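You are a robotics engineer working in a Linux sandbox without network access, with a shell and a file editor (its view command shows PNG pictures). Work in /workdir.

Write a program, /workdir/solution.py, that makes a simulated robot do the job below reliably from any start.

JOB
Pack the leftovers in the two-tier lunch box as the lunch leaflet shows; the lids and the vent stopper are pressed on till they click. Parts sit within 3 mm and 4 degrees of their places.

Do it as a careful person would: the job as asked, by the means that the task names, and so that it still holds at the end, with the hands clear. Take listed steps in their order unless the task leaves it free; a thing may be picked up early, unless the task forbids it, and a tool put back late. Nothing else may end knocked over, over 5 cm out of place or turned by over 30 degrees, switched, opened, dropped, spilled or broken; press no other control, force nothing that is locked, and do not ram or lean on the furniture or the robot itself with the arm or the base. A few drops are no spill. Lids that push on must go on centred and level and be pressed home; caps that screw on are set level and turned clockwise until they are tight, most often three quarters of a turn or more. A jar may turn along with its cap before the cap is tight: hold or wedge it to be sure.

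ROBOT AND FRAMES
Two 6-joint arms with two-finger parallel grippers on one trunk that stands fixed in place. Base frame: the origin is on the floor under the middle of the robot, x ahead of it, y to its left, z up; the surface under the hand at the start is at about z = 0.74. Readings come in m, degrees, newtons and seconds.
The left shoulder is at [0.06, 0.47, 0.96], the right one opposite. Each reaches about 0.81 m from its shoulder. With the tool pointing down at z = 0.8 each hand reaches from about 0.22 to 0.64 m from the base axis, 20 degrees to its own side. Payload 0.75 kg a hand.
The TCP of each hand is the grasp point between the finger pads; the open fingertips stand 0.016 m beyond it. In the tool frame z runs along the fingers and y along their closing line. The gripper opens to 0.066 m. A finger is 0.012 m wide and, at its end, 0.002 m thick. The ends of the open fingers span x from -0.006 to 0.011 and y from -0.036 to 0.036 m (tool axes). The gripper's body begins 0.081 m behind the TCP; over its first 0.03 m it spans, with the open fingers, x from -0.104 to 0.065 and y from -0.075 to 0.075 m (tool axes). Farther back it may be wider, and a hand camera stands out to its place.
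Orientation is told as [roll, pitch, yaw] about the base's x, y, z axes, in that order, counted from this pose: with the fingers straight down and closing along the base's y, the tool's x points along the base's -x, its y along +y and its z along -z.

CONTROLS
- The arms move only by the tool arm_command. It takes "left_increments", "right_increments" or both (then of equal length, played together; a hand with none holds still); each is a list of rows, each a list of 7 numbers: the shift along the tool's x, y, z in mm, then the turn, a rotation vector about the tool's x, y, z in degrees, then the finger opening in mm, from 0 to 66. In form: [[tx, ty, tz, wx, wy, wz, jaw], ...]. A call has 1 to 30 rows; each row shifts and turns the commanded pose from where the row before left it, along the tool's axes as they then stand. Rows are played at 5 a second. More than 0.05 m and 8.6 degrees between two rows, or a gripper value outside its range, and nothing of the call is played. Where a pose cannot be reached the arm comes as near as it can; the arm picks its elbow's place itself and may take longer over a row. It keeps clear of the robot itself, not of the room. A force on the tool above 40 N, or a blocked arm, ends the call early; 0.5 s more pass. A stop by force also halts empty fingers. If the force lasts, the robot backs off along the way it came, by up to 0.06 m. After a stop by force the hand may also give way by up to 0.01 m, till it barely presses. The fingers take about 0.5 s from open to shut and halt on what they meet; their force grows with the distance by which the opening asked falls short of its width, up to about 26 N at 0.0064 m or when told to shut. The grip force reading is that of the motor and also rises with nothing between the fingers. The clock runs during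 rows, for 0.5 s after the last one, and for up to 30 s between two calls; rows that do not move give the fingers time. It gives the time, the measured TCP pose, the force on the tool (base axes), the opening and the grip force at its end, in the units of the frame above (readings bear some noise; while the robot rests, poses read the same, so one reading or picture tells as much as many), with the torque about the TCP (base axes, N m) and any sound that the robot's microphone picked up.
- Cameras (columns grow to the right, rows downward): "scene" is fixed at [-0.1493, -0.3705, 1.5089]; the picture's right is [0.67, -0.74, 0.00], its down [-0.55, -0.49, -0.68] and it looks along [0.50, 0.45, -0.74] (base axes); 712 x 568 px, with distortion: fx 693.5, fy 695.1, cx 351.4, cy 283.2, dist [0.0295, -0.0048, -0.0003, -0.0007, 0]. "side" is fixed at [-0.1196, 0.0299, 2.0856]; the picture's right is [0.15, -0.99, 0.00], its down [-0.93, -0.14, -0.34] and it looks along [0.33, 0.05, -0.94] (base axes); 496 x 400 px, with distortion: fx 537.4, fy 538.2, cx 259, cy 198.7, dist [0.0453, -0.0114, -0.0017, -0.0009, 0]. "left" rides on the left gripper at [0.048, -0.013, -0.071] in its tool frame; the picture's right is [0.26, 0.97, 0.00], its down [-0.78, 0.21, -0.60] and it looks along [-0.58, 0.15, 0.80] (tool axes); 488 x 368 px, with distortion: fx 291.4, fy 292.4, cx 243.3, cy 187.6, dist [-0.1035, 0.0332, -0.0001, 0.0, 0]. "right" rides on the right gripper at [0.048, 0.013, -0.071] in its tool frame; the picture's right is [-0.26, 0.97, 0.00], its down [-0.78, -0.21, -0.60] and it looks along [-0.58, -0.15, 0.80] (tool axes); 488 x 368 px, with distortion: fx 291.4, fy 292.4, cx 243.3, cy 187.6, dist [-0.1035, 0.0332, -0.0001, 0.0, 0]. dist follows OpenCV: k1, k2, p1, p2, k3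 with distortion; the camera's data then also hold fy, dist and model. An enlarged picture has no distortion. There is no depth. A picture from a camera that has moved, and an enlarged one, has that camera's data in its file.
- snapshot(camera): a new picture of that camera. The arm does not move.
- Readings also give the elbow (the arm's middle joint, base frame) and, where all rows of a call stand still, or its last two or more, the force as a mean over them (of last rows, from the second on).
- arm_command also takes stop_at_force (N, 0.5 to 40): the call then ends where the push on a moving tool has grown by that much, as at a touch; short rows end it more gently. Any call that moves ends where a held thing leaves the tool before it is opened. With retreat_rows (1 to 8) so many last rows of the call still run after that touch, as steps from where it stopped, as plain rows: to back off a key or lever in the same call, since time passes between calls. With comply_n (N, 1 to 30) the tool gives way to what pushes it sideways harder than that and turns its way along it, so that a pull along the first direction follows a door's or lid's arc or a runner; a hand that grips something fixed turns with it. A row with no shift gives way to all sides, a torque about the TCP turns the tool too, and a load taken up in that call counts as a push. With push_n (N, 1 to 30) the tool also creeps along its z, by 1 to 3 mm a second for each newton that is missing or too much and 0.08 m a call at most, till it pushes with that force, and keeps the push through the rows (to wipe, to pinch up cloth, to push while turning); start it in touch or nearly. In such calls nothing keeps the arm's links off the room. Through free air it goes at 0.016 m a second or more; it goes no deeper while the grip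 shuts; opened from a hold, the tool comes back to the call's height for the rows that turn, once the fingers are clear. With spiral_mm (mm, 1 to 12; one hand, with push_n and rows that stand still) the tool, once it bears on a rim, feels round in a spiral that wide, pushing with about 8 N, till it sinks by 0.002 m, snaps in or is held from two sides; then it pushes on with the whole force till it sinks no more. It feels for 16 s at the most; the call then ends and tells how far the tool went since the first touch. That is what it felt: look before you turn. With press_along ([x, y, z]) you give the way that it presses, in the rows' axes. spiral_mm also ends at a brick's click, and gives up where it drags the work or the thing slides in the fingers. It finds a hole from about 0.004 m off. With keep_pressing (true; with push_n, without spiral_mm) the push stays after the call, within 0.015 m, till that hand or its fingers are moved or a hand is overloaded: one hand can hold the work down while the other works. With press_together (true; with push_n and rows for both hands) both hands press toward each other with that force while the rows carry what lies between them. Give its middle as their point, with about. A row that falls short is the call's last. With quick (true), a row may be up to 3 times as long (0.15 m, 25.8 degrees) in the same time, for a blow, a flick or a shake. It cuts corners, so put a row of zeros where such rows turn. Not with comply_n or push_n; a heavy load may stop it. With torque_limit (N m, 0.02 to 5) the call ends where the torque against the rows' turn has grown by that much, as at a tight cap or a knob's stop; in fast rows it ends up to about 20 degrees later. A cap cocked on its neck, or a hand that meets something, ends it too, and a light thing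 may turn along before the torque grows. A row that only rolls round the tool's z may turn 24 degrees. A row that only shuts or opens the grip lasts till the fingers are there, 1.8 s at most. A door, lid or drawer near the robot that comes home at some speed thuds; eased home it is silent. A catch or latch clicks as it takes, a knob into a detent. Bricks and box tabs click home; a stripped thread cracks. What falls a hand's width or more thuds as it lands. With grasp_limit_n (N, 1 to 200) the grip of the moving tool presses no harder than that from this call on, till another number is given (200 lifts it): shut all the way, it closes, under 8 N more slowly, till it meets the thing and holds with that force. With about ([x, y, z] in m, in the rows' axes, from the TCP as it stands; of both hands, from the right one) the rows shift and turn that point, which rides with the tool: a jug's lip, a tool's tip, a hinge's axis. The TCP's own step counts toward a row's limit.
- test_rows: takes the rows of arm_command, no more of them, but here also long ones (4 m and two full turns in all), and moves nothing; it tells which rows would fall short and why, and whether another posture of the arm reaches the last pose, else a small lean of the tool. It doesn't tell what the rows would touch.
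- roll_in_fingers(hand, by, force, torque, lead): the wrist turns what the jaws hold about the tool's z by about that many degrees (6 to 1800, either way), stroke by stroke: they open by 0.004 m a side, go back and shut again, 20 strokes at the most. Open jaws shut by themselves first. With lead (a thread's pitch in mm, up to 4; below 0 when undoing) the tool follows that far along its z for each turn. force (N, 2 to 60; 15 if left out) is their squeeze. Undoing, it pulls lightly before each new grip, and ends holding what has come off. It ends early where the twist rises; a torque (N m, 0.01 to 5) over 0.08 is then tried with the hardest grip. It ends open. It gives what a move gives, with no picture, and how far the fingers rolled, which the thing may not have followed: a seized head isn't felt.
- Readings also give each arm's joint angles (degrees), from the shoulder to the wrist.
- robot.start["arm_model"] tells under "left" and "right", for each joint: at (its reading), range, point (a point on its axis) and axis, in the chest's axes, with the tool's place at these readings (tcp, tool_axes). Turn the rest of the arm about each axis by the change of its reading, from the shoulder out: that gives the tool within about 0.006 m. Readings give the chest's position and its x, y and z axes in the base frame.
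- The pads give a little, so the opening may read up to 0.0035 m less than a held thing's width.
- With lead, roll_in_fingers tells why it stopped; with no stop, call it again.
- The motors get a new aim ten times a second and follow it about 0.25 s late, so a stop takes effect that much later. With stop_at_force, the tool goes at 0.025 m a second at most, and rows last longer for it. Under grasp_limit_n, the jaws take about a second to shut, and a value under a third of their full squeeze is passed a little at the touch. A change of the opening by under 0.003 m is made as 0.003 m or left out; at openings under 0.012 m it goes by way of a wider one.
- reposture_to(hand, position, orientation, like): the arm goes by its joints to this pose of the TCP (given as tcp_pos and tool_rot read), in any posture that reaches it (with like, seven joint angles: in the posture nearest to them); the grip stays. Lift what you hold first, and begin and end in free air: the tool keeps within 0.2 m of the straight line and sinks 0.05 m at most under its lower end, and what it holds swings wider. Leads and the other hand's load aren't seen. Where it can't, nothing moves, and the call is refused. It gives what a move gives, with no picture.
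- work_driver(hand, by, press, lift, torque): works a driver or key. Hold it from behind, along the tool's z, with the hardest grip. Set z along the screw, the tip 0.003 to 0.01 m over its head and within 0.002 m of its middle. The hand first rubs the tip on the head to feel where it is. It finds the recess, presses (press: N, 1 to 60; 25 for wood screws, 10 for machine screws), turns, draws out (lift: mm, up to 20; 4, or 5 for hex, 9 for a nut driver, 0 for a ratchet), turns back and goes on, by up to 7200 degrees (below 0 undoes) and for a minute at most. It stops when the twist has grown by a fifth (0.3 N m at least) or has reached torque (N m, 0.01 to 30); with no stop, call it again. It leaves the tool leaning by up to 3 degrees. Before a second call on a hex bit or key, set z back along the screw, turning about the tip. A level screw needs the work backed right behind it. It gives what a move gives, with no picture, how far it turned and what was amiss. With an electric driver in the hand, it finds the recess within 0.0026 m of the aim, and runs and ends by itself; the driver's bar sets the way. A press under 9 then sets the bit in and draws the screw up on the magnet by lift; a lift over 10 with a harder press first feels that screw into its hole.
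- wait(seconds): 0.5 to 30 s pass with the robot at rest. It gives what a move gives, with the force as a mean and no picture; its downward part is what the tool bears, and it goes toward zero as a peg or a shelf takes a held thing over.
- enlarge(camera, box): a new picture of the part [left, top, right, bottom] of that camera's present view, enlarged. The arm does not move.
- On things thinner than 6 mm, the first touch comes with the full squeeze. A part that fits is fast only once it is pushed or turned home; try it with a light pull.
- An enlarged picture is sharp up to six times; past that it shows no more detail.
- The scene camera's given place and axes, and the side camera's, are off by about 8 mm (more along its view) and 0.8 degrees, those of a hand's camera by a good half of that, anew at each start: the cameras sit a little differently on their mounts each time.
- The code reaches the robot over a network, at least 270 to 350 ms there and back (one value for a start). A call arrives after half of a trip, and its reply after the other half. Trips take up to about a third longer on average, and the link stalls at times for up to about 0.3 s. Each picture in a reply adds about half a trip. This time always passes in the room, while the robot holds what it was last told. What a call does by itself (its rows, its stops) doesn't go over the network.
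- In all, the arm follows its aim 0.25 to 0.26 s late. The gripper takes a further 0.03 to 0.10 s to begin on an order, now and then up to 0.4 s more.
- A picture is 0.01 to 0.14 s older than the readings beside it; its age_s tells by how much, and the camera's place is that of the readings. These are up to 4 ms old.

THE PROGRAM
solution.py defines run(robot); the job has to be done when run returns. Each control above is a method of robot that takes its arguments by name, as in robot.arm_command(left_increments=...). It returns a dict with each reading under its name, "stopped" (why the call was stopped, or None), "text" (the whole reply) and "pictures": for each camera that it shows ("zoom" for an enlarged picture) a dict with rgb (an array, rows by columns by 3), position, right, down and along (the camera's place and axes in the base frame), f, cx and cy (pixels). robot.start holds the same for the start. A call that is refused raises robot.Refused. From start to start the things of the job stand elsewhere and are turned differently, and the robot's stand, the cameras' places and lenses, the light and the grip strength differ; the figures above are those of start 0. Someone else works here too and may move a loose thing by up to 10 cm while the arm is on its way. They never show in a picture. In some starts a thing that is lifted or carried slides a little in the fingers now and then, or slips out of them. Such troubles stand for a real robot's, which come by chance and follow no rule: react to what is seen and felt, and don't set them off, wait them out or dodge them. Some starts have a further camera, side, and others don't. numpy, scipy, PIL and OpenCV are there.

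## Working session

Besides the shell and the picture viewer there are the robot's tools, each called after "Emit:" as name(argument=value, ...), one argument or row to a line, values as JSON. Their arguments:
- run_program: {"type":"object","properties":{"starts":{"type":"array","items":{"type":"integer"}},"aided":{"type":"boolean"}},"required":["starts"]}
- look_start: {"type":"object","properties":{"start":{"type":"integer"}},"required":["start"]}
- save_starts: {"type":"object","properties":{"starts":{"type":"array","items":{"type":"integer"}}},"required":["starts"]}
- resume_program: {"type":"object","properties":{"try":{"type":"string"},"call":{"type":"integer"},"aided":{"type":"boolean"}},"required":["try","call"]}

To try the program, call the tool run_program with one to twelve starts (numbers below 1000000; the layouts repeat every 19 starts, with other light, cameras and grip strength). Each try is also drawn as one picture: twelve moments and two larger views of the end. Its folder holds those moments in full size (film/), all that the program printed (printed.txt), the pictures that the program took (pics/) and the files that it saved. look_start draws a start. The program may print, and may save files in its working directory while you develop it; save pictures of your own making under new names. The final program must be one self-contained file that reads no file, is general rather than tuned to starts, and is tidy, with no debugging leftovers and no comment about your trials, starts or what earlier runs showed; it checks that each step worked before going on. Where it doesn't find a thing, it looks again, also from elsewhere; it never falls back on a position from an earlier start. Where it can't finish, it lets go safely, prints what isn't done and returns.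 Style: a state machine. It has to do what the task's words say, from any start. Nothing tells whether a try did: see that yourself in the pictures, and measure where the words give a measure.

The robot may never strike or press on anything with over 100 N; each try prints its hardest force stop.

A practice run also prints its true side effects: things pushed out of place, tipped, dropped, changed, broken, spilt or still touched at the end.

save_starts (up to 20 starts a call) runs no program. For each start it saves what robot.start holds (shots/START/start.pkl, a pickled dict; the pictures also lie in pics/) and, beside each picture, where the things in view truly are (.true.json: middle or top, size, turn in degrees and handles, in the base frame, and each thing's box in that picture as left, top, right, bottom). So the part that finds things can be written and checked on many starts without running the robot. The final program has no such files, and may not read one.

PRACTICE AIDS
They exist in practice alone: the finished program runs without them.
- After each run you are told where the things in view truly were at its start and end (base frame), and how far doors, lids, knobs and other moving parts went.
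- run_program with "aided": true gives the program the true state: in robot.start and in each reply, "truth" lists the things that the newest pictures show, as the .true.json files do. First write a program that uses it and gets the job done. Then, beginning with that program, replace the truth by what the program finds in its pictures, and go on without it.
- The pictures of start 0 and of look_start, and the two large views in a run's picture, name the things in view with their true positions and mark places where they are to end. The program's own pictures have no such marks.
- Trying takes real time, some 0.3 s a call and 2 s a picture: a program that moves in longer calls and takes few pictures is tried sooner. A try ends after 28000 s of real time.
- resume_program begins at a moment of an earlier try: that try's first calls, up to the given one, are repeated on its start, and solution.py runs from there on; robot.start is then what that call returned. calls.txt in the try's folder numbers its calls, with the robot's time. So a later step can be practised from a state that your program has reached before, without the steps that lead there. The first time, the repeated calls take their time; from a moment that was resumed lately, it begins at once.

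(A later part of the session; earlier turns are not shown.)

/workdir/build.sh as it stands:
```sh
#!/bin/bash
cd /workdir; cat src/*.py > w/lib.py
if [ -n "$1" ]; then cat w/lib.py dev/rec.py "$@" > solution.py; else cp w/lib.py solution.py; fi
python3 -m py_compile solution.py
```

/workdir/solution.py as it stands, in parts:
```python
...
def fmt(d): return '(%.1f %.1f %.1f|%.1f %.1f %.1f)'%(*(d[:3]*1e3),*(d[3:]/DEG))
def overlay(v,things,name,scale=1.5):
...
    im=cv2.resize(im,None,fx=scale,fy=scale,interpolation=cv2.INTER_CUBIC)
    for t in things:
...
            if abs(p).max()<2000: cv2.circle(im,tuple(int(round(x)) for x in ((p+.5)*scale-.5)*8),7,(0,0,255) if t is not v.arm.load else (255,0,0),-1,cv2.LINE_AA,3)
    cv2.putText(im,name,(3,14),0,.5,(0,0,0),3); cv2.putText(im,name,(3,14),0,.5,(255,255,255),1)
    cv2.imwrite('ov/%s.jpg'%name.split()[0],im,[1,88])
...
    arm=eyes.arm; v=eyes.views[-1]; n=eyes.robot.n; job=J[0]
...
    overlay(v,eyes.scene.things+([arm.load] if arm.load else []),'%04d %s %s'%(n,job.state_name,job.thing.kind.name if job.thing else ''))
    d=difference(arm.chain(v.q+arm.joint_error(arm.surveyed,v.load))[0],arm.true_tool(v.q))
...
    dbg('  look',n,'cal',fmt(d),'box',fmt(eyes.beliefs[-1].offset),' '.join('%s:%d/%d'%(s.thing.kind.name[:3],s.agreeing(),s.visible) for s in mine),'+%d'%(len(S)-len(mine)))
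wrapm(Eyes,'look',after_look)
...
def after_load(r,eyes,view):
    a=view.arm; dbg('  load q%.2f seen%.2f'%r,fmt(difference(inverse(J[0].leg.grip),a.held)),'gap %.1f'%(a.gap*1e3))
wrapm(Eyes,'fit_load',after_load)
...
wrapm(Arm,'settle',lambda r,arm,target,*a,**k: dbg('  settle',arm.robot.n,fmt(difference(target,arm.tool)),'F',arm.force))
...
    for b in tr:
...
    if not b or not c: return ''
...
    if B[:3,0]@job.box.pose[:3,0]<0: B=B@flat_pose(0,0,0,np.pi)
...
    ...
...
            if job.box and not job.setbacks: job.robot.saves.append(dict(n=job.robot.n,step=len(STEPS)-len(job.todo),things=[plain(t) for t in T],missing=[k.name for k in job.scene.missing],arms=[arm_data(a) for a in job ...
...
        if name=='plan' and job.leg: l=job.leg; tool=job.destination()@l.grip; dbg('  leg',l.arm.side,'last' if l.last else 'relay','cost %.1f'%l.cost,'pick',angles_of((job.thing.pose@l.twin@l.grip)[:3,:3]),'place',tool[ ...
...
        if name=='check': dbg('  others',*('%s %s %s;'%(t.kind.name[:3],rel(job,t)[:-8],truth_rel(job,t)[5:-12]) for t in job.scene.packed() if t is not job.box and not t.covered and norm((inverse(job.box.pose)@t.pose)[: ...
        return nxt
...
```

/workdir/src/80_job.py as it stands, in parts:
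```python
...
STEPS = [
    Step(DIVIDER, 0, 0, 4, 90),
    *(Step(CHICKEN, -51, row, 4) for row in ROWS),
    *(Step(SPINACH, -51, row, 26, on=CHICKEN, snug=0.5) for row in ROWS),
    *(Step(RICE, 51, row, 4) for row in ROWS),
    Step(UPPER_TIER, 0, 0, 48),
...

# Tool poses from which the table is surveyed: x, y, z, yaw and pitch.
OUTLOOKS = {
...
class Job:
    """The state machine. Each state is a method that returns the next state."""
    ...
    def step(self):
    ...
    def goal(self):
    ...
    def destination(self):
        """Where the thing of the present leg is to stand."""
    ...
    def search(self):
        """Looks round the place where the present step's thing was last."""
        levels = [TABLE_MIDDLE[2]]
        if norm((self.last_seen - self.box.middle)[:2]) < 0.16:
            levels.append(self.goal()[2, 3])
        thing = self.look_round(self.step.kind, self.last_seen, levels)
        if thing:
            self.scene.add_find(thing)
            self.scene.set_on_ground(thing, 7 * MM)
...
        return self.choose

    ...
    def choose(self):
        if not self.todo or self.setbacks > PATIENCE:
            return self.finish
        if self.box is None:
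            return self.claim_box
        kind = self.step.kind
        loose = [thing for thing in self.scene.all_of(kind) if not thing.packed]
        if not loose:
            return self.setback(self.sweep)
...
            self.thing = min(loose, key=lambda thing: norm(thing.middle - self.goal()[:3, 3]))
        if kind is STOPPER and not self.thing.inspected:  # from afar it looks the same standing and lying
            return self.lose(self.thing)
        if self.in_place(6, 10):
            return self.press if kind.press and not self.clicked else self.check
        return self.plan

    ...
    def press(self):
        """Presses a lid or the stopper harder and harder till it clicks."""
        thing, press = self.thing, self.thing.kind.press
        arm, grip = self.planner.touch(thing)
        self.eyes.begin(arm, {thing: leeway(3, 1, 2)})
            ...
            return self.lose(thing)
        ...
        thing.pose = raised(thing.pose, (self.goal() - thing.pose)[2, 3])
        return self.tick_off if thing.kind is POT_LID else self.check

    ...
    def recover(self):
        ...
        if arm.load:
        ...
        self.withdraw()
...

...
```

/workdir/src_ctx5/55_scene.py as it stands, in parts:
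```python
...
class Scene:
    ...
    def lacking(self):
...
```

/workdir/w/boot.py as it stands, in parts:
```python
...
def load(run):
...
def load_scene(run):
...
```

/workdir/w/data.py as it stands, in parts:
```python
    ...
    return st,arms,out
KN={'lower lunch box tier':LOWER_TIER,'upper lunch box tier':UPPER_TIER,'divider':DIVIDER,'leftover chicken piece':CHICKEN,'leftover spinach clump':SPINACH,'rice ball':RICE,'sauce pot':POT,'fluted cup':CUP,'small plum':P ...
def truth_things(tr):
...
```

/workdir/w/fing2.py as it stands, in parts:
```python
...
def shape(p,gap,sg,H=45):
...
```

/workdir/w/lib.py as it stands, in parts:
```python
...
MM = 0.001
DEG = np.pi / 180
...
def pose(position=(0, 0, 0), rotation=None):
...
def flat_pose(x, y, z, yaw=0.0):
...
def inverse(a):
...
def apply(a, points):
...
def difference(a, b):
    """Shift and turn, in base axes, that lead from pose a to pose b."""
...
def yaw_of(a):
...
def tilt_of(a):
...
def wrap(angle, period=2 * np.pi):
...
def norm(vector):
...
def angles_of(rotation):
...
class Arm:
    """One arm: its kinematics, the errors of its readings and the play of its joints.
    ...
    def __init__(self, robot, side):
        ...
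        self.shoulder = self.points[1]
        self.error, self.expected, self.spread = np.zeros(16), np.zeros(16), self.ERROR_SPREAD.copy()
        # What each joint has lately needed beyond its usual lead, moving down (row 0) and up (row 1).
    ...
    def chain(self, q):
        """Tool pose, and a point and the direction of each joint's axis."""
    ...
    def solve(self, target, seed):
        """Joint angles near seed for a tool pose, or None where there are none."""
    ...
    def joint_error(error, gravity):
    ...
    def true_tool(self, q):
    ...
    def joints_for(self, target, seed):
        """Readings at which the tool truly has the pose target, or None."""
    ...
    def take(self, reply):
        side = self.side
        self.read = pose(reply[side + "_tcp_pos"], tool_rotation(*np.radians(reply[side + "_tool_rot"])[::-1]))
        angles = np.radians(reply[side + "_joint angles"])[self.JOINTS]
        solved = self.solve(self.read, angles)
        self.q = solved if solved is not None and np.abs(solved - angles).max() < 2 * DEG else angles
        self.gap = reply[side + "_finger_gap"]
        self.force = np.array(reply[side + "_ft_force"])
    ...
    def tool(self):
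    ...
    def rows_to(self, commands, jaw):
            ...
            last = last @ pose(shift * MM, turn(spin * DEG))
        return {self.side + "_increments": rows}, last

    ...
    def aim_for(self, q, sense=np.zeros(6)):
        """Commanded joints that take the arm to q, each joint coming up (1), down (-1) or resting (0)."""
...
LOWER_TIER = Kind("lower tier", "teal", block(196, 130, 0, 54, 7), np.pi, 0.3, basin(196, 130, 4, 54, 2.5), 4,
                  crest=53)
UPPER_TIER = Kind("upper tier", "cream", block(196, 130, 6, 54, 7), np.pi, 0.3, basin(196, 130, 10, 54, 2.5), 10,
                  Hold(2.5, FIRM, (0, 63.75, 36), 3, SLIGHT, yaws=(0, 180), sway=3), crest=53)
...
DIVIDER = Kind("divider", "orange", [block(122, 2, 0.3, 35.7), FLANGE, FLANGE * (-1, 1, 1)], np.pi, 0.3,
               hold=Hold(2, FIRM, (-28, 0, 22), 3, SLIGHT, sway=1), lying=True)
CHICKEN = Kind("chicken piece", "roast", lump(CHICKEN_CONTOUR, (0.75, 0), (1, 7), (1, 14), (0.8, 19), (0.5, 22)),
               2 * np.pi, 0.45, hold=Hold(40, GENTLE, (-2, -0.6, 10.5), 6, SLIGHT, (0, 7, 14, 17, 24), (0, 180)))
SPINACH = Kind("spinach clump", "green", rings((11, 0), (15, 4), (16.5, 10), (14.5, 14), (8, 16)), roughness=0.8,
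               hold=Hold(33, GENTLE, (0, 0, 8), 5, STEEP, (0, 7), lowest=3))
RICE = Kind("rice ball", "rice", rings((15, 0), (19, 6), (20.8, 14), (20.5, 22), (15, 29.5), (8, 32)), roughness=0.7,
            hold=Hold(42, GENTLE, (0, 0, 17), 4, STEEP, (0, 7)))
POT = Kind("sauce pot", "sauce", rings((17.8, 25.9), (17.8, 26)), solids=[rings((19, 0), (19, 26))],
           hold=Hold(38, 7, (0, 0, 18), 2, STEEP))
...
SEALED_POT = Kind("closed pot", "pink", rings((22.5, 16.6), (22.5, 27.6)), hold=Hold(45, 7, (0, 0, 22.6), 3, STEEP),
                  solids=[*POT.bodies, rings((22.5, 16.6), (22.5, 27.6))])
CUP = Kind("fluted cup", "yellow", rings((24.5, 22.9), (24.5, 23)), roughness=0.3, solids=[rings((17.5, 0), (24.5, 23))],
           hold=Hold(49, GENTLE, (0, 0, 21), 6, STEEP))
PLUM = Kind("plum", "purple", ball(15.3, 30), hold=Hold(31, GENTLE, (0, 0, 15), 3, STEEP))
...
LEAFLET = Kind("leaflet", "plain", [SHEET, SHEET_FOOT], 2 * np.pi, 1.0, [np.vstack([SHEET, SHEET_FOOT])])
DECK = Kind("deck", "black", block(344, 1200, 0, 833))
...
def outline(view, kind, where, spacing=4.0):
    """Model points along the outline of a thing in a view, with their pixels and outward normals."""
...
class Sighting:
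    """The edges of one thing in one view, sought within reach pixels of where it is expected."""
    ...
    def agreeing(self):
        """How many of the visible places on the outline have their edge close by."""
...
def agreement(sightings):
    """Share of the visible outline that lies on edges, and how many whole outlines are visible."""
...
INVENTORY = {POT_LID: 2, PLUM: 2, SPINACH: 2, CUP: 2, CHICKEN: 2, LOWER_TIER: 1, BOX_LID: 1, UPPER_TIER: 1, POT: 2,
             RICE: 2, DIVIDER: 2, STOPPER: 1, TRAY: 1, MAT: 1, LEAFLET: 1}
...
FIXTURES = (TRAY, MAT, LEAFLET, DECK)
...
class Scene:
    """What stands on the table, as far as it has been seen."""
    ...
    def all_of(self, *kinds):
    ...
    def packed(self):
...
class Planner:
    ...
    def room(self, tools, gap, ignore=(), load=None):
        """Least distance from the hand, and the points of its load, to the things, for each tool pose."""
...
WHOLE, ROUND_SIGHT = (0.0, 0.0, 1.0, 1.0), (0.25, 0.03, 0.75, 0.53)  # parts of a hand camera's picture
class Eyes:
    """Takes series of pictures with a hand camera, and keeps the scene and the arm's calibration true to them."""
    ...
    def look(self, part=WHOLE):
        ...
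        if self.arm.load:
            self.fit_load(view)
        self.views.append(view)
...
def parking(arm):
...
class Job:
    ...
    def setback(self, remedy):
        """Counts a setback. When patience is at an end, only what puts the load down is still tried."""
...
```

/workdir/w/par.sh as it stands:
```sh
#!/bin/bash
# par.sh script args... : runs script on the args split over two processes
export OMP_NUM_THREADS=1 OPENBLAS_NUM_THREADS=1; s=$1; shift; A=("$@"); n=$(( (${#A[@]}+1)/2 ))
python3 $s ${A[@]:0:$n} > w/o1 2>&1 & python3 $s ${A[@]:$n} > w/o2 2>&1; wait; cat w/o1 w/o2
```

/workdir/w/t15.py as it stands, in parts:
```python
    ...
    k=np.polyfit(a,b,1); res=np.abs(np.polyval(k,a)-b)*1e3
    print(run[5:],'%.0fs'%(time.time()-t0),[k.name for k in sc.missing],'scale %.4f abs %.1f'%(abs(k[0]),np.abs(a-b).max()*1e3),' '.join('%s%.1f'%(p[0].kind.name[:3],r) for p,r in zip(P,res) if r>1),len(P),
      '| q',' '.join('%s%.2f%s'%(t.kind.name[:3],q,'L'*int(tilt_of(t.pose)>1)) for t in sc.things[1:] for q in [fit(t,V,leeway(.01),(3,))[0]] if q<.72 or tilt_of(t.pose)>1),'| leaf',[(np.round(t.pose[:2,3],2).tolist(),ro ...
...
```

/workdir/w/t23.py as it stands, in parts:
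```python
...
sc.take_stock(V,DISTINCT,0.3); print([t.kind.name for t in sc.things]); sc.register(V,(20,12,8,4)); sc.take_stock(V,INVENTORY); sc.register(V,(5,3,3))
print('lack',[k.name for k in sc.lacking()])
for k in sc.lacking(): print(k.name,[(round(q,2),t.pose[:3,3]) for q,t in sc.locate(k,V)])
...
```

```bash
cd /workdir && ls -la src && python3 - <<'EOF'
def sub(path, old, new, count=1):
    s=open(path).read(); assert s.count(old)>=1, (path, old[:60]); open(path,'w').write(s.replace(old,new,count))
J='src/80_job.py'
sub(J,'''        self.thing = min(loose, key=lambda thing: norm(thing.middle - self.goal()[:3, 3]))
''','''        if self.thing not in loose:
            self.thing = min(loose, key=lambda thing: norm(thing.middle - self.goal()[:3, 3]))
''')
sub(J,'''        return self.choose if any(arm.surveyed.any() for arm in self.arms) else self.survey''','''        return self.choose if self.scene.all_of(*INVENTORY) else self.survey''')
sub(J,'''            thing.inspected = True
''','''            self.thing, thing.inspected = thing, True
''')
sub('w/t15.py','sc.lacking()','sc.missing')
EOF
cat > dev/rec.py <<'EOF'
import pickle, time as _time
class Recorder:
    def __init__(s,robot):
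        s._r=robot; s.start=robot.start; s.Refused=robot.Refused; s.log=[]; s.n=0; s.pics=0; s.truth=robot.start.get('truth'); s.t0=_time.time(); s.series=[]; s.saves=[]
    def __getattr__(s,name):
        def call(**k):
            try: r=getattr(s._r,name)(**k)
            except s.Refused as e: dbg('  REFUSED',name,e); raise
            s.n+=1; s.pics+=bool(r.get('pictures'))
            if r.get('truth'): s.truth=r['truth']
            s.log.append((name,k,{a:b for a,b in r.items() if a!='pictures'},bool(r.get('pictures'))))
            return r
        return call
    def save(s): pickle.dump((s.start,s.log),open('log.pkl','wb')); pickle.dump(s.series,open('series.pkl','wb')); pickle.dump(s.saves,open('saves.pkl','wb'))
LOGF=open('dev.txt','w')
def dbg(*a):
    print(*a,file=LOGF,flush=True)
np.set_printoptions(precision=2,suppress=True,linewidth=220)
def run(robot):
    robot=Recorder(robot)
    try: exp(robot)
    finally: robot.save()
EOF
cat > dev/j.py <<'EOF'
import os, traceback
os.makedirs('ov',exist_ok=True)
KN={'lower lunch box tier':LOWER_TIER,'upper lunch box tier':UPPER_TIER,'divider':DIVIDER,'leftover chicken piece':CHICKEN,'leftover spinach clump':SPINACH,'rice ball':RICE,'sauce pot':POT,'fluted cup':CUP,'small plum':PLUM}
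KINDS={k.name:k for k in [*INVENTORY,DECK,SEALED_POT]}
def fmt(d): return '(%.1f %.1f %.1f|%.1f %.1f %.1f)'%(*(d[:3]*1e3),*(d[3:]/DEG))
def overlay(v,things,name,scale=1.5):
    im=(v.rgb[:,:,::-1]**.8*255).astype(np.uint8).copy(); scale*=488/im.shape[1]
    im=cv2.resize(im,None,fx=scale,fy=scale,interpolation=cv2.INTER_CUBIC)
    for t in things:
        if t.kind in (DECK,LEAFLET) or t.covered: continue
        for p in outline(v,t.kind,t.pose,6/scale*1.5)[1]:
            if abs(p).max()<2000: cv2.circle(im,tuple(int(round(x)) for x in ((p+.5)*scale-.5)*8),7,(0,0,255) if t is not v.arm.load else (255,0,0),-1,cv2.LINE_AA,3)
    cv2.putText(im,name,(3,14),0,.5,(0,0,0),3); cv2.putText(im,name,(3,14),0,.5,(255,255,255),1)
    cv2.imwrite('ov/%s.jpg'%name.split()[0],im,[1,88])
def wrapm(cls,name,after,before=None):
    old=getattr(cls,name)
    def new(*a,**k):
        if before: before(*a,**k)
        r=old(*a,**k)
        if after: after(r,*a,**k)
        return r
    new.__name__=name
    setattr(cls,name,new)
J=[None]
def plain(t): return (t.kind.name,t.pose.copy(),t.packed,t.covered,t.inspected)
def arm_data(a): return {k:np.copy(getattr(a,k)) for k in ('error','surveyed','expected','spread','trim','command','jaw','balance','mount','q','gap')}
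def before_begin(eyes,arm,doubts,error=None):
    job=J[0]; T=eyes.scene.things
    job.robot.series.append(dict(state=job.state_name,step=len(STEPS)-len(job.todo),n=job.robot.n,side=arm.side,arm=arm_data(arm),things=[plain(t) for t in T],doubts={T.index(t):d for t,d in doubts.items() if t in T},error=error,
        thing=T.index(job.thing) if job.thing in T else None,box=T.index(job.box) if job.box in T else None,far=job.far_row,load=arm.load and (arm.load.kind.name,arm.held.copy()),looks=[]))
wrapm(Eyes,'begin',None,before_begin)
def after_look(r,eyes,part=WHOLE):
    arm=eyes.arm; v=eyes.views[-1]; n=eyes.robot.n; job=J[0]
    job.robot.series[-1]['looks'].append(dict(n=n,pic=eyes.robot.pics,q=arm.q.copy(),gap=arm.gap,truth=eyes.robot.log[-1][2].get('truth')))
    overlay(v,eyes.scene.things+([arm.load] if arm.load else []),'%04d %s %s'%(n,job.state_name,job.thing.kind.name if job.thing else ''))
    d=difference(arm.chain(v.q+arm.joint_error(arm.surveyed,v.load))[0],arm.true_tool(v.q))
    S=[Sighting(v,t,3) for t in eyes.scene.things if t.kind not in FIXTURES and not t.covered]; S=[s for s in S if s.visible>10]
    mine=[s for s in S if s.thing is job.thing or s.thing is job.box or s.agreeing()<.5*s.visible]
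    dbg('  look',n,'cal',fmt(d),'box',fmt(eyes.beliefs[-1].offset),' '.join('%s:%d/%d'%(s.thing.kind.name[:3],s.agreeing(),s.visible) for s in mine),'+%d'%(len(S)-len(mine)))
wrapm(Eyes,'look',after_look)
def rel(job,t=None):
    r=inverse(job.box.pose)@(t or job.thing).pose; return '%s yaw %.1f'%(np.round(r[:3,3]*1e3,1),wrap(yaw_of(r),np.pi/2)/DEG if (t or job.thing).kind.period else 0)
def after_load(r,eyes,view):
    a=view.arm; dbg('  load q%.2f seen%.2f'%r,fmt(difference(inverse(J[0].leg.grip),a.held)),'gap %.1f'%(a.gap*1e3))
wrapm(Eyes,'fit_load',after_load)
wrapm(Eyes,'misses',lambda r,eyes,t: r and dbg('  MISSES',t.kind.name,'%.2f %.2f'%agreement([Sighting(eyes.views[-1],t,3)]),t.middle*1e3,[u['centre'] for u in eyes.robot.truth or [] if KN.get(u['name']) is t.kind]))
wrapm(Arm,'push',lambda r,arm,q,forces: dbg('  push',arm.robot.n,'%.0f'%forces[-1],fmt(difference(arm.true_tool(q),arm.tool)),'z %.1f'%(arm.tool[2,3]*1e3),'F',arm.force))
wrapm(Arm,'settle',lambda r,arm,target,*a,**k: dbg('  settle',arm.robot.n,fmt(difference(target,arm.tool)),'F',arm.force))
wrapm(Job,'lower',lambda r,job,tool,entry: dbg('  lower' if r else '  JAM',job.robot.n,'entry %.0f'%(entry*1e3),fmt(difference(tool,job.arm.tool)),'F',job.arm.force))
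wrapm(Job,'setback',lambda r,job,remedy: dbg('  SETBACK',job.setbacks,job.state_name,job.todo and job.step.kind.name,'->',r.__name__,'call',job.robot.n))
def after_take(r,arm,reply):
    if reply.get('stopped'): dbg('  STOPPED',reply['stopped'])
    if reply.get('heard'): dbg('  HEARD',arm.robot.n,reply['heard'])
wrapm(Arm,'take',after_take)
def truth_rel(job,t=None):
    tr=job.robot.truth or []; t=t or job.thing
    for b in tr:
        if KN.get(b['name']) in (LOWER_TIER,UPPER_TIER): job.true_box[KN[b['name']]]=b
    b=job.true_box.get(LOWER_TIER if job.box.kind is LOWER_TIER else UPPER_TIER); kind=POT if t.kind is SEALED_POT else t.kind
    c=[u for u in tr if KN.get(u['name']) is kind]
    if not b or not c: return ''
    u=min(c,key=lambda u:norm(np.array(u['centre'])-t.middle)); B=flat_pose(*b['centre'][:2],b['centre'][2]-.027,b['yaw']*DEG)
    if B[:3,0]@job.box.pose[:3,0]<0: B=B@flat_pose(0,0,0,np.pi)
    return 'TRUE %s yaw %.0f tilt %s'%(np.round(apply(inverse(B),[*u['centre'][:2],u['centre'][2]-kind.size[2]/2])*1e3,1),wrap(u['yaw']*DEG-yaw_of(B),np.pi/2)/DEG if kind.period else 0,u['tilt'])
def state_hook(name):
    old=getattr(Job,name)
    def new(job):
        job.state_name=name; c0=_time.process_time()
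        if name=='choose':
            T=job.scene.things
            if job.box and not job.setbacks: job.robot.saves.append(dict(n=job.robot.n,step=len(STEPS)-len(job.todo),things=[plain(t) for t in T],missing=[k.name for k in job.scene.missing],arms=[arm_data(a) for a in job.arms],box=T.index(job.box),far=job.far_row))
        else: dbg('>',name,job.step.kind.name if job.todo else '','call',job.robot.n,'t=%.0f'%(_time.time()-job.robot.t0))
        if name=='tick_off': dbg('  RESULT',job.thing.kind.name,rel(job),truth_rel(job),'corr',job.corrections,'setb',job.setbacks)
        try: nxt=old(job)
        except (Interrupted,OutOfReach,job.robot.Refused) as e: dbg('  EXC',type(e).__name__,e,[f.name for f in traceback.extract_tb(e.__traceback__) if f.name!='new']); raise
        if name=='survey': dbg('  missing',[k.name for k in job.scene.missing])
        if name=='plan' and job.leg: l=job.leg; tool=job.destination()@l.grip; dbg('  leg',l.arm.side,'last' if l.last else 'relay','cost %.1f'%l.cost,'pick',angles_of((job.thing.pose@l.twin@l.grip)[:3,:3]),'place',tool[:3,3]*1e3,angles_of(tool[:3,:3]),'open %.0f'%(l.opening*1e3),'cpu %.1f'%(_time.process_time()-c0))
        if name=='grasp': dbg('  gap %.1f'%(job.leg.arm.gap*1e3),job.leg.arm.load and fmt(difference(inverse(job.leg.grip),job.leg.arm.held)))
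        if name=='check' and nxt.__name__!='tick_off': dbg('  OFF',job.thing.kind.name,rel(job),truth_rel(job))
        if name=='check': dbg('  others',*('%s %s %s;'%(t.kind.name[:3],rel(job,t)[:-8],truth_rel(job,t)[5:-12]) for t in job.scene.packed() if t is not job.box and not t.covered and norm((inverse(job.box.pose)@t.pose)[:2,3])>.02 and norm(np.abs((inverse(job.box.pose)@t.pose)[:2,3])-(.051,.031))>.002))
        return nxt
    new.__name__=name; setattr(Job,name,new)
for _n in 'survey sweep search find_box claim_box choose plan preview approach grasp carry set_down release press check tick_off recover dropped put_back let_go finish report'.split():
    if hasattr(Job,_n): state_hook(_n)
def new_job(robot):
    job=J[0]=Job(robot); job.true_box={}; return job
EOF
cat > dev/a1.py <<'EOF'
def exp(robot):
    new_job(robot).run()
EOF
./build.sh dev/j.py dev/a1.py && w/par.sh w/t15.py runs/013_* runs/018_* 2>&1 | cut -c1-260
```

```text
total 112
drwxr-xr-x  2 agent agent  4096 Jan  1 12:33 .
drwxr-xr-x 11 agent agent  4096 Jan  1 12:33 ..
-rw-r--r--  1 agent agent  2253 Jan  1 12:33 10_geometry.py
-rw-r--r--  1 agent agent 13404 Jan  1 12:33 20_arm.py
-rw-r--r--  1 agent agent 10404 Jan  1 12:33 30_shapes.py
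-rw-r--r--  1 agent agent 18229 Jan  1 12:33 40_vision.py
-rw-r--r--  1 agent agent  3330 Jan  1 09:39 50_survey.py
-rw-r--r--  1 agent agent  6658 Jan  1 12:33 55_scene.py
-rw-r--r--  1 agent agent 12037 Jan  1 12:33 60_planning.py
-rw-r--r--  1 agent agent  3651 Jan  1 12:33 70_eyes.py
-rw-r--r--  1 agent agent 20974 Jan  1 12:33 80_job.py
013_start0 31s [] scale 1.0006 abs 5.1  16 | q  | leaf [([0.55, 0.2], -7)]
013_start11 28s [] scale 0.9998 abs 14.1  16 | q div0.71 | leaf [([0.62, 0.09], -1)]
013_start12 30s [] scale 1.0015 abs 10.3 spi1.1 16 | q  | leaf [([0.55, 0.11], -3)]
013_start16 31s [] scale 0.9992 abs 4.6 div1.0 16 | q  | leaf [([0.6, 0.23], -6)]
013_start18 31s [] scale 0.9995 abs 2.4 spi1.2 ric1.1 16 | q div0.69 | leaf [([0.6, -0.01], -4)]
013_start2 30s [] scale 0.9991 abs 6.1  15 | q div0.84L | leaf [([0.56, 0.08], 10)]
013_start3 32s [] scale 0.9984 abs 4.3  16 | q  | leaf [([0.59, 0.2], 3)]
013_start4 32s [] scale 0.9973 abs 4.2  16 | q  | leaf [([0.56, 0.07], 2)]
013_start7 32s [] scale 0.9996 abs 8.3  16 | q  | leaf [([0.59, 0.28], -1)]
013_start9 30s [] scale 1.0009 abs 7.5  16 | q  | leaf [([0.56, 0.09], 6)]
018_start1 32s [] scale 0.9977 abs 5.8  16 | q  | leaf [([0.56, 0.11], 4)]
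018_start13 32s [] scale 1.0009 abs 11.8  16 | q lea0.61 | leaf [([0.54, 0.15], 2)]
018_start17 37s [] scale 1.0005 abs 4.8  16 | q  | leaf [([0.53, 0.18], 1)]
018_start18 32s [] scale 0.9988 abs 3.4 spi1.1 ric1.3 16 | q  | leaf [([0.6, -0.01], -4)]
```

```bash
cd /workdir
cat > w/sim.py <<'EOF'
from boot import *
import time, lib, traceback
class Fake:
    class Refused(Exception): pass
    def __init__(s,st): s.start=st; s.state=dict(st); s.cmd={}; s.n=0; s.rows=0; s.low=9
    def test_rows(s,**k): return {'text':'ok'}
    def reply(s,arm,cmd,jaw):
        q=arm.solve(cmd,arm.q)
        if q is None: q=arm.q; print('   unreachable',arm.side,cmd[:3,3],s.job.name)
        q=q-(arm.aim_for(q)-q); t=arm.chain(q)[0]; d=arm.side
        s.state.update({d+'_tcp_pos':t[:3,3].tolist(),d+'_tool_rot':angles_of(t[:3,:3]).tolist(),d+'_joint angles':np.insert(q/DEG,2,0).tolist(),d+'_finger_gap':max(jaw,arm.load.kind.hold.width if arm.load else 0),'stopped':None})
        return dict(s.state)
    def arm_command(s,**k):
        s.n+=1
        for arm in s.job.arms:
            rows=k.get(arm.side+'_increments')
            if rows:
                s.rows+=len(rows); assert len(rows)<=30
                for r in rows: assert norm(r[:3])<=50 and norm(r[3:6])<=8.6, r
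                return s.reply(arm,arm.command,rows[-1][6]*MM)
def follow(arm,path,still=0,**k):
    job=arm.robot.job; T=np.array([arm.true_tool(q) for q in path])
    if job.name in('carry','preview','approach','check','press','search','finish') and len(path)>6:
        r=job.planner.room(T[1:],arm.gap,load=arm.load_points).min()
        if r<.005: print('   close %.1f'%(r*1e3),job.name,job.step.kind.name if job.todo else '',arm.side)
    arm.q=path[-1]; arm.command=arm.chain(arm.aim_for(arm.q))[0]; arm.read=arm.chain(arm.q)[0]; arm.robot.n+=1; arm.robot.rows+=len(path)+3
Arm.follow=follow
def fingers(arm,opening,rows=2,**k): arm.jaw=opening; arm.gap=max(opening,arm.load.kind.hold.width if arm.load else 0); arm.robot.n+=1; arm.robot.rows+=rows
Arm.fingers=fingers
def push(arm,q,forces): arm.clicked=True; arm.robot.n+=3
Arm.push=push
Arm.regain=lambda arm,rise: None
def look(e,part=None): e.robot.n+=1; e.robot.looks+=1; e.views.append(None)
Eyes.look=look; Eyes.misses=lambda e,t: False
def locate(sc,kind,views,middle,radius,depth): return [(1.0,sc.lost)]
Scene.locate=locate
for run in sys.argv[1:]:
    st,arms,V,sc=load_scene(run); f=Fake(st); f.looks=0; job=f.job=Job(f); job.scene.things[:]=sc.things; job.scene.missing=[]
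    for a in job.arms:
        a.error=a.surveyed=arms[a.side].error; a.q=a.joints_for(parking(a),a.q)
    state=job.choose; t0=time.time(); out=[]
    while state:
        job.name=state.__name__; job.scene.lost=job.thing
        try: nxt=state()
        except OutOfReach as e:
            print('   OutOfReach',job.name,job.step.kind.name,[x.name for x in traceback.extract_tb(e.__traceback__)][1:]); nxt=job.setback(job.recover)
        if job.name=='plan':
            l=job.leg
            if l: out.append('%s%.0f/%.0f°%s'%(l.arm.side[0],l.cost,tilt_of(job.destination()@l.grip)/DEG,'' if l.last else '>'))
            else: out.append('NONE')
        if job.name=='tick_off': out.append(job.thing.kind.name[:3]+' ')
        state=nxt
    print(run[5:],'%.0fs'%(time.time()-t0),'calls',f.n,'looks',f.looks,'rows',f.rows,''.join(out),flush=True)
EOF
w/par.sh w/sim.py runs/013_start{0,2,7,11} 2>&1 | cut -c1-420
```

```text
The lunch box is packed.
013_start0 71s calls 892 looks 215 rows 4573 l0/0°div r7/14°>l2/14°chi r7/14°>l2/17°chi l0/7°spi l2/21°spi r3/0°>l0/0°ric r3/0°>l0/0°ric l0/0°upp l0/0°div r3/0°>l0/0°sau r3/0°>l0/0°sau r3/0°>l0/0°pot clo r3/0°>l0/0°pot clo r4/10°>l0/0°flu r5/10°>l0/0°flu r3/0°>l0/0°plu r3/0°>l0/0°plu l0/0°lid r3/0°>l0/0°ven 
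The lunch box is packed.
013_start2 63s calls 796 looks 195 rows 4452 l0/0°div l8/24°>l2/14°chi r8/17°>l2/17°chi l1/12°spi r4/0°>l1/12°spi r3/12°ric r1/0°ric l0/0°upp l13/38°>l0/0°div r4/0°>l1/10°sau r4/0°>l1/10°sau r5/0°>l2/10°pot clo r5/0°>l2/10°pot clo r4/20°flu r1/10°flu r2/20°plu r1/10°plu l0/0°lid r4/20°ven 
The lunch box is packed.
013_start7 40s calls 745 looks 187 rows 3579 l0/0°div l3/14°chi l4/20°chi l0/7°spi l0/7°spi l2/12°ric r3/0°>l0/0°ric l0/0°upp l0/0°div l0/0°sau l2/10°sau r3/0°>l0/0°pot clo r3/0°>l0/0°pot clo l4/10°flu l5/28°flu r4/10°>l0/0°plu r3/0°>l0/0°plu l0/0°lid r3/0°>l0/0°ven 
The lunch box is packed.
013_start11 57s calls 891 looks 215 rows 4915 l0/0°div l4/20°chi r7/0°>l4/20°chi l4/21°spi r5/0°>l2/12°spi r5/0°>l2/20°ric r5/0°>l2/12°ric l0/0°upp l0/0°div r5/0°>l2/20°sau r5/0°>l2/20°sau r7/0°>l1/10°pot clo r6/0°>l0/0°pot clo r6/10°>l2/20°flu r8/20°>l3/10°flu r5/0°>l2/20°plu r5/0°>l2/20°plu l1/10°lid r5/0°>l2/20°ven 
```

Emit:
run_program(
  starts=[0,2,5,6,8,10],
  aided=true,
)

```text
start 0: the program ran to its end; ended at 1332 s after 692 calls; force stops 0; side effects: none; picture: runs/019_start0/film.png
truly, at the start (base frame, m): lower lunch box tier middle [0.365, 0.129, 0.767], turned -92.0 degrees; upper lunch box tier middle [0.426, 0.37, 0.771], turned -90.0 degrees; divider middle [0.27, 0.513, 0.762], turned -90.0 degrees; leftover chicken piece middle [0.233, -0.055, 0.755], turned -95.0 degrees; leftover spinach clump middle [0.306, -0.038, 0.752], turned -90.0 degrees; rice ball middle [0.306, -0.172, 0.76], turned -90.0 degrees; sauce pot middle [0.384, -0.038, 0.757], turned -90.0 degrees; fluted cup middle [0.463, -0.04, 0.755], turned -90.0 degrees; small plum middle [0.446, -0.179, 0.759], turned 1.0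 degrees; divider middle [0.426, 0.513, 0.762], turned -90.0 degrees; leftover chicken piece middle [0.233, -0.16, 0.755], turned -85.0 degrees; leftover spinach clump middle [0.306, -0.106, 0.752], turned -10.0 degrees; rice ball middle [0.294, -0.26, 0.76], turned 44.0 degrees; sauce pot middle [0.384, -0.106, 0.757], turned -90.0 degrees; fluted cup middle [0.565, -0.13, 0.751], turned -6.0 degrees; small plum middle [0.463, -0.246, 0.759], turned -90.0 degrees
truly, at the end (base frame, m): lower lunch box tier middle [0.338, 0.116, 0.767], turned -95.0 degrees; upper lunch box tier middle [0.426, 0.37, 0.771], turned -90.0 degrees; divider middle [0.272, 0.51, 0.762], turned -87.0 degrees; leftover chicken piece middle [0.233, -0.055, 0.755], turned -95.0 degrees; leftover spinach clump middle [0.306, -0.038, 0.752], turned -90.0 degrees; rice ball middle [0.306, -0.172, 0.76], turned -90.0 degrees; sauce pot middle [0.384, -0.038, 0.757], turned -90.0 degrees; fluted cup middle [0.463, -0.04, 0.755], turned -90.0 degrees; small plum middle [0.446, -0.179, 0.759], turned 1.0 degrees; divider middle [0.339, 0.116, 0.762], turned -95.0 degrees; leftover chicken piece middle [0.233, -0.16, 0.755], turned -85.0 degrees; leftover spinach clump middle [0.306, -0.106, 0.752], turned -10.0 degrees; rice ball middle [0.294, -0.26, 0.76], turned 44.0 degrees; sauce pot middle [0.384, -0.106, 0.757], turned -90.0 degrees; fluted cup middle [0.565, -0.13, 0.751], turned -6.0 degrees; small plum middle [0.463, -0.246, 0.759], turned -90.0 degrees
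Not done: divider, chicken piece, chicken piece, spinach clump, spinach clump, rice ball, rice ball, upper tier, divider, sauce pot, sauce pot, pot lid, closed pot, pot lid, closed pot, fluted cup, fluted cup, plum, plum, lid, vent stopper

start 2: the program ran to its end; ended at 1079 s after 527 calls; force stops 0; side effects: none; picture: runs/019_start2/film.png
truly, at the start (base frame, m): lower lunch box tier middle [0.365, 0.08, 0.767], turned -83.0 degrees; upper lunch box tier middle [0.426, 0.32, 0.771], turned -90.0 degrees; divider middle [0.27, 0.463, 0.762], turned -90.0 degrees; leftover chicken piece middle [0.233, -0.105, 0.755], turned -95.0 degrees; leftover spinach clump middle [0.306, -0.088, 0.752], turned -90.0 degrees; rice ball middle [0.306, -0.222, 0.76], turned -90.0 degrees; sauce pot middle [0.384, -0.088, 0.757], turned -90.0 degrees; fluted cup middle [0.463, -0.09, 0.755], turned -90.0 degrees; small plum middle [0.463, -0.234, 0.759], turned -90.0 degrees; divider middle [0.537, 0.509, 0.75], turned -169.0 degrees; leftover chicken piece middle [0.233, -0.21, 0.755], turned -85.0 degrees; leftover spinach clump middle [0.306, -0.156, 0.752], turned -10.0 degrees; rice ball middle [0.306, -0.292, 0.76], turned -10.0 degrees; sauce pot middle [0.384, -0.156, 0.757], turned -90.0 degrees; fluted cup middle [0.555, -0.253, 0.751], turned 74.0 degrees; small plum middle [0.463, -0.296, 0.759], turned -90.0 degrees
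truly, at the end (base frame, m): lower lunch box tier middle [0.358, 0.07, 0.767], turned -82.0 degrees; upper lunch box tier middle [0.428, 0.319, 0.771], turned -91.0 degrees; divider middle [0.359, 0.069, 0.762], turned -82.0 degrees; leftover chicken piece middle [0.233, -0.105, 0.755], turned -95.0 degrees; leftover spinach clump middle [0.306, -0.088, 0.752], turned -90.0 degrees; rice ball middle [0.306, -0.222, 0.76], turned -90.0 degrees; sauce pot middle [0.384, -0.088, 0.757], turned -90.0 degrees; fluted cup middle [0.463, -0.09, 0.755], turned -90.0 degrees; small plum middle [0.463, -0.234, 0.759], turned -90.0 degrees; divider middle [0.43, 0.464, 0.762], turned -82.0 degrees; leftover chicken piece middle [0.233, -0.21, 0.755], turned -85.0 degrees; leftover spinach clump middle [0.306, -0.156, 0.752], turned -10.0 degrees; rice ball middle [0.306, -0.292, 0.76], turned -10.0 degrees; sauce pot middle [0.384, -0.156, 0.757], turned -90.0 degrees; fluted cup middle [0.555, -0.253, 0.751], turned 74.0 degrees; small plum middle [0.463, -0.296, 0.759], turned -90.0 degrees
Not done: divider, chicken piece, chicken piece, spinach clump, spinach clump, rice ball, rice ball, upper tier, divider, sauce pot, sauce pot, pot lid, closed pot, pot lid, closed pot, fluted cup, fluted cup, plum, plum, lid, vent stopper

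start 5: the program ran to its end; ended at 915 s after 445 calls; force stops 0; side effects: none; picture: runs/019_start5/film.png
truly, at the start (base frame, m): lower lunch box tier middle [0.397, 0.121, 0.767], turned -88.0 degrees; upper lunch box tier middle [0.426, 0.37, 0.771], turned -90.0 degrees; divider middle [0.27, 0.513, 0.762], turned -90.0 degrees; leftover chicken piece middle [0.233, -0.055, 0.755], turned -95.0 degrees; leftover spinach clump middle [0.306, -0.038, 0.752], turned -90.0 degrees; rice ball middle [0.306, -0.172, 0.76], turned -90.0 degrees; sauce pot middle [0.384, -0.038, 0.757], turned -90.0 degrees; fluted cup middle [0.551, -0.162, 0.751], turned 101.0 degrees; small plum middle [0.463, -0.184, 0.759], turned -90.0 degrees; divider middle [0.426, 0.513, 0.762], turned -90.0 degrees; leftover chicken piece middle [0.233, -0.16, 0.755], turned -85.0 degrees; leftover spinach clump middle [0.324, -0.091, 0.752], turned -70.0 degrees; rice ball middle [0.289, -0.249, 0.76], turned 131.0 degrees; sauce pot middle [0.451, -0.026, 0.757], turned 40.0 degrees; fluted cup middle [0.463, -0.114, 0.755], turned -90.0 degrees; small plum middle [0.463, -0.246, 0.759], turned -90.0 degrees
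truly, at the end (base frame, m): lower lunch box tier middle [0.388, 0.117, 0.767], turned -92.0 degrees; upper lunch box tier middle [0.426, 0.37, 0.771], turned -90.0 degrees; divider middle [0.275, 0.513, 0.762], turned -92.0 degrees; leftover chicken piece middle [0.233, -0.055, 0.755], turned -95.0 degrees; leftover spinach clump middle [0.306, -0.038, 0.752], turned -90.0 degrees; rice ball middle [0.306, -0.172, 0.76], turned -90.0 degrees; sauce pot middle [0.384, -0.038, 0.757], turned -90.0 degrees; fluted cup middle [0.551, -0.162, 0.751], turned 101.0 degrees; small plum middle [0.463, -0.184, 0.759], turned -90.0 degrees; divider middle [0.387, 0.117, 0.762], turned -92.0 degrees; leftover chicken piece middle [0.233, -0.16, 0.755], turned -85.0 degrees; leftover spinach clump middle [0.324, -0.091, 0.752], turned -70.0 degrees; rice ball middle [0.289, -0.249, 0.76], turned 131.0 degrees; sauce pot middle [0.451, -0.026, 0.757], turned 40.0 degrees; fluted cup middle [0.463, -0.114, 0.755], turned -90.0 degrees; small plum middle [0.463, -0.246, 0.759], turned -90.0 degrees
Not done: divider, chicken piece, chicken piece, spinach clump, spinach clump, rice ball, rice ball, upper tier, divider, sauce pot, sauce pot, pot lid, closed pot, pot lid, closed pot, fluted cup, fluted cup, plum, plum, lid, vent stopper

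start 6: the program ran to its end; ended at 1023 s after 516 calls; force stops 0; side effects: none; picture: runs/019_start6/film.png
truly, at the start (base frame, m): lower lunch box tier middle [0.382, 0.13, 0.767], turned -92.0 degrees; upper lunch box tier middle [0.426, 0.37, 0.771], turned -90.0 degrees; divider middle [0.27, 0.513, 0.762], turned -90.0 degrees; leftover chicken piece middle [0.233, -0.055, 0.755], turned -95.0 degrees; leftover spinach clump middle [0.306, -0.038, 0.752], turned -90.0 degrees; rice ball middle [0.326, -0.18, 0.76], turned -2.0 degrees; sauce pot middle [0.365, -0.028, 0.757], turned -124.0 degrees; fluted cup middle [0.463, -0.04, 0.755], turned -90.0 degrees; small plum middle [0.463, -0.184, 0.759], turned -90.0 degrees; divider middle [0.426, 0.513, 0.762], turned -90.0 degrees; leftover chicken piece middle [0.233, -0.16, 0.755], turned -85.0 degrees; leftover spinach clump middle [0.306, -0.106, 0.752], turned -10.0 degrees; rice ball middle [0.306, -0.242, 0.76], turned -10.0 degrees; sauce pot middle [0.372, -0.094, 0.757], turned -167.0 degrees; fluted cup middle [0.547, -0.111, 0.751], turned 168.0 degrees; small plum middle [0.463, -0.246, 0.759], turned -90.0 degrees
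truly, at the end (base frame, m): lower lunch box tier middle [0.377, 0.127, 0.767], turned -92.0 degrees; upper lunch box tier middle [0.426, 0.37, 0.771], turned -90.0 degrees; divider middle [0.27, 0.512, 0.762], turned -96.0 degrees; leftover chicken piece middle [0.233, -0.055, 0.755], turned -95.0 degrees; leftover spinach clump middle [0.306, -0.038, 0.752], turned -90.0 degrees; rice ball middle [0.326, -0.18, 0.76], turned -2.0 degrees; sauce pot middle [0.365, -0.028, 0.757], turned -124.0 degrees; fluted cup middle [0.463, -0.04, 0.755], turned -90.0 degrees; small plum middle [0.463, -0.184, 0.759], turned -90.0 degrees; divider middle [0.377, 0.126, 0.762], turned -92.0 degrees; leftover chicken piece middle [0.233, -0.16, 0.755], turned -85.0 degrees; leftover spinach clump middle [0.306, -0.106, 0.752], turned -10.0 degrees; rice ball middle [0.306, -0.242, 0.76], turned -10.0 degrees; sauce pot middle [0.372, -0.094, 0.757], turned -167.0 degrees; fluted cup middle [0.547, -0.111, 0.751], turned 168.0 degrees; small plum middle [0.463, -0.246, 0.759], turned -90.0 degrees
Not done: divider, chicken piece, chicken piece, spinach clump, spinach clump, rice ball, rice ball, upper tier, divider, sauce pot, sauce pot, pot lid, closed pot, pot lid, closed pot, fluted cup, fluted cup, plum, plum, lid, vent stopper

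start 8: the program ran to its end; ended at 1264 s after 646 calls; force stops 0; side effects: none; picture: runs/019_start8/film.png
truly, at the start (base frame, m): lower lunch box tier middle [0.375, 0.119, 0.767], turned -93.0 degrees; upper lunch box tier middle [0.476, 0.37, 0.771], turned -90.0 degrees; divider middle [0.32, 0.513, 0.762], turned -90.0 degrees; leftover chicken piece middle [0.269, -0.063, 0.755], turned -94.0 degrees; leftover spinach clump middle [0.366, -0.045, 0.752], turned -87.0 degrees; rice ball middle [0.344, -0.179, 0.76], turned -89.0 degrees; sauce pot middle [0.42, -0.044, 0.757], turned -89.0 degrees; fluted cup middle [0.634, -0.207, 0.751], turned 85.0 degrees; small plum middle [0.501, -0.189, 0.759], turned -89.0 degrees; divider middle [0.476, 0.513, 0.762], turned -90.0 degrees; leftover chicken piece middle [0.271, -0.168, 0.755], turned -84.0 degrees; leftover spinach clump middle [0.343, -0.113, 0.752], turned -9.0 degrees; rice ball middle [0.345, -0.249, 0.76], turned -9.0 degrees; sauce pot middle [0.421, -0.112, 0.757], turned -89.0 degrees; fluted cup middle [0.493, -0.05, 0.755], turned -65.0 degrees; small plum middle [0.502, -0.251, 0.759], turned -89.0 degrees
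truly, at the end (base frame, m): lower lunch box tier middle [0.36, 0.105, 0.767], turned -92.0 degrees; upper lunch box tier middle [0.476, 0.37, 0.771], turned -90.0 degrees; divider middle [0.36, 0.105, 0.762], turned -92.0 degrees; leftover chicken piece middle [0.269, -0.063, 0.755], turned -94.0 degrees; leftover spinach clump middle [0.366, -0.045, 0.752], turned -87.0 degrees; rice ball middle [0.344, -0.179, 0.76], turned -89.0 degrees; sauce pot middle [0.42, -0.044, 0.757], turned -89.0 degrees; fluted cup middle [0.634, -0.207, 0.751], turned 85.0 degrees; small plum middle [0.501, -0.189, 0.759], turned -89.0 degrees; divider middle [0.396, 0.496, 0.762], turned -90.0 degrees; leftover chicken piece middle [0.271, -0.168, 0.755], turned -84.0 degrees; leftover spinach clump middle [0.343, -0.113, 0.752], turned -9.0 degrees; rice ball middle [0.345, -0.249, 0.76], turned -9.0 degrees; sauce pot middle [0.421, -0.112, 0.757], turned -89.0 degrees; fluted cup middle [0.493, -0.05, 0.755], turned -65.0 degrees; small plum middle [0.502, -0.251, 0.759], turned -89.0 degrees
Not done: divider, chicken piece, chicken piece, spinach clump, spinach clump, rice ball, rice ball, upper tier, divider, sauce pot, sauce pot, pot lid, closed pot, pot lid, closed pot, fluted cup, fluted cup, plum, plum, lid, vent stopper

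start 10: the program did not end by itself; ended at 24428 s after 56662 calls; force stops 0; side effects: none; picture: runs/019_start10/film.png
truly, at the start (base frame, m): lower lunch box tier middle [0.398, 0.13, 0.767], turned -90.0 degrees; upper lunch box tier middle [0.476, 0.37, 0.771], turned -90.0 degrees; divider middle [0.32, 0.513, 0.762], turned -90.0 degrees; leftover chicken piece middle [0.27, -0.056, 0.755], turned -93.0 degrees; leftover spinach clump middle [0.342, -0.037, 0.752], turned -88.0 degrees; rice ball middle [0.346, -0.171, 0.76], turned -88.0 degrees; sauce pot middle [0.433, -0.016, 0.757], turned 123.0 degrees; fluted cup middle [0.661, -0.142, 0.751], turned -27.0 degrees; small plum middle [0.503, -0.178, 0.759], turned -88.0 degrees; divider middle [0.476, 0.513, 0.762], turned -90.0 degrees; leftover chicken piece middle [0.273, -0.161, 0.755], turned -83.0 degrees; leftover spinach clump middle [0.335, -0.093, 0.752], turned 19.0 degrees; rice ball middle [0.348, -0.241, 0.76], turned -8.0 degrees; sauce pot middle [0.413, -0.104, 0.757], turned -42.0 degrees; fluted cup middle [0.501, -0.108, 0.755], turned -88.0 degrees; small plum middle [0.486, -0.254, 0.759], turned 79.0 degrees
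truly, at the end (base frame, m): lower lunch box tier middle [0.394, 0.14, 0.767], turned -91.0 degrees; upper lunch box tier middle [0.476, 0.37, 0.771], turned -90.0 degrees; divider middle [0.394, 0.14, 0.762], turned -91.0 degrees; leftover chicken piece middle [0.425, 0.193, 0.755], turned -89.0 degrees; leftover spinach clump middle [0.426, 0.192, 0.774], turned -30.0 degrees; rice ball middle [0.252, 0.043, 0.756], turned -61.0 degrees; sauce pot middle [0.433, -0.016, 0.757], turned 123.0 degrees; fluted cup middle [0.661, -0.142, 0.751], turned -27.0 degrees; small plum middle [0.503, -0.178, 0.759], turned -88.0 degrees; divider middle [0.476, 0.513, 0.762], turned -90.0 degrees; leftover chicken piece middle [0.364, 0.194, 0.755], turned -89.0 degrees; leftover spinach clump middle [0.363, 0.192, 0.774], turned -29.0 degrees; rice ball middle [0.348, -0.241, 0.76], turned -8.0 degrees; sauce pot middle [0.413, -0.104, 0.757], turned -42.0 degrees; fluted cup middle [0.501, -0.108, 0.755], turned -88.0 degrees; small plum middle [0.486, -0.254, 0.759], turned 79.0 degrees
```

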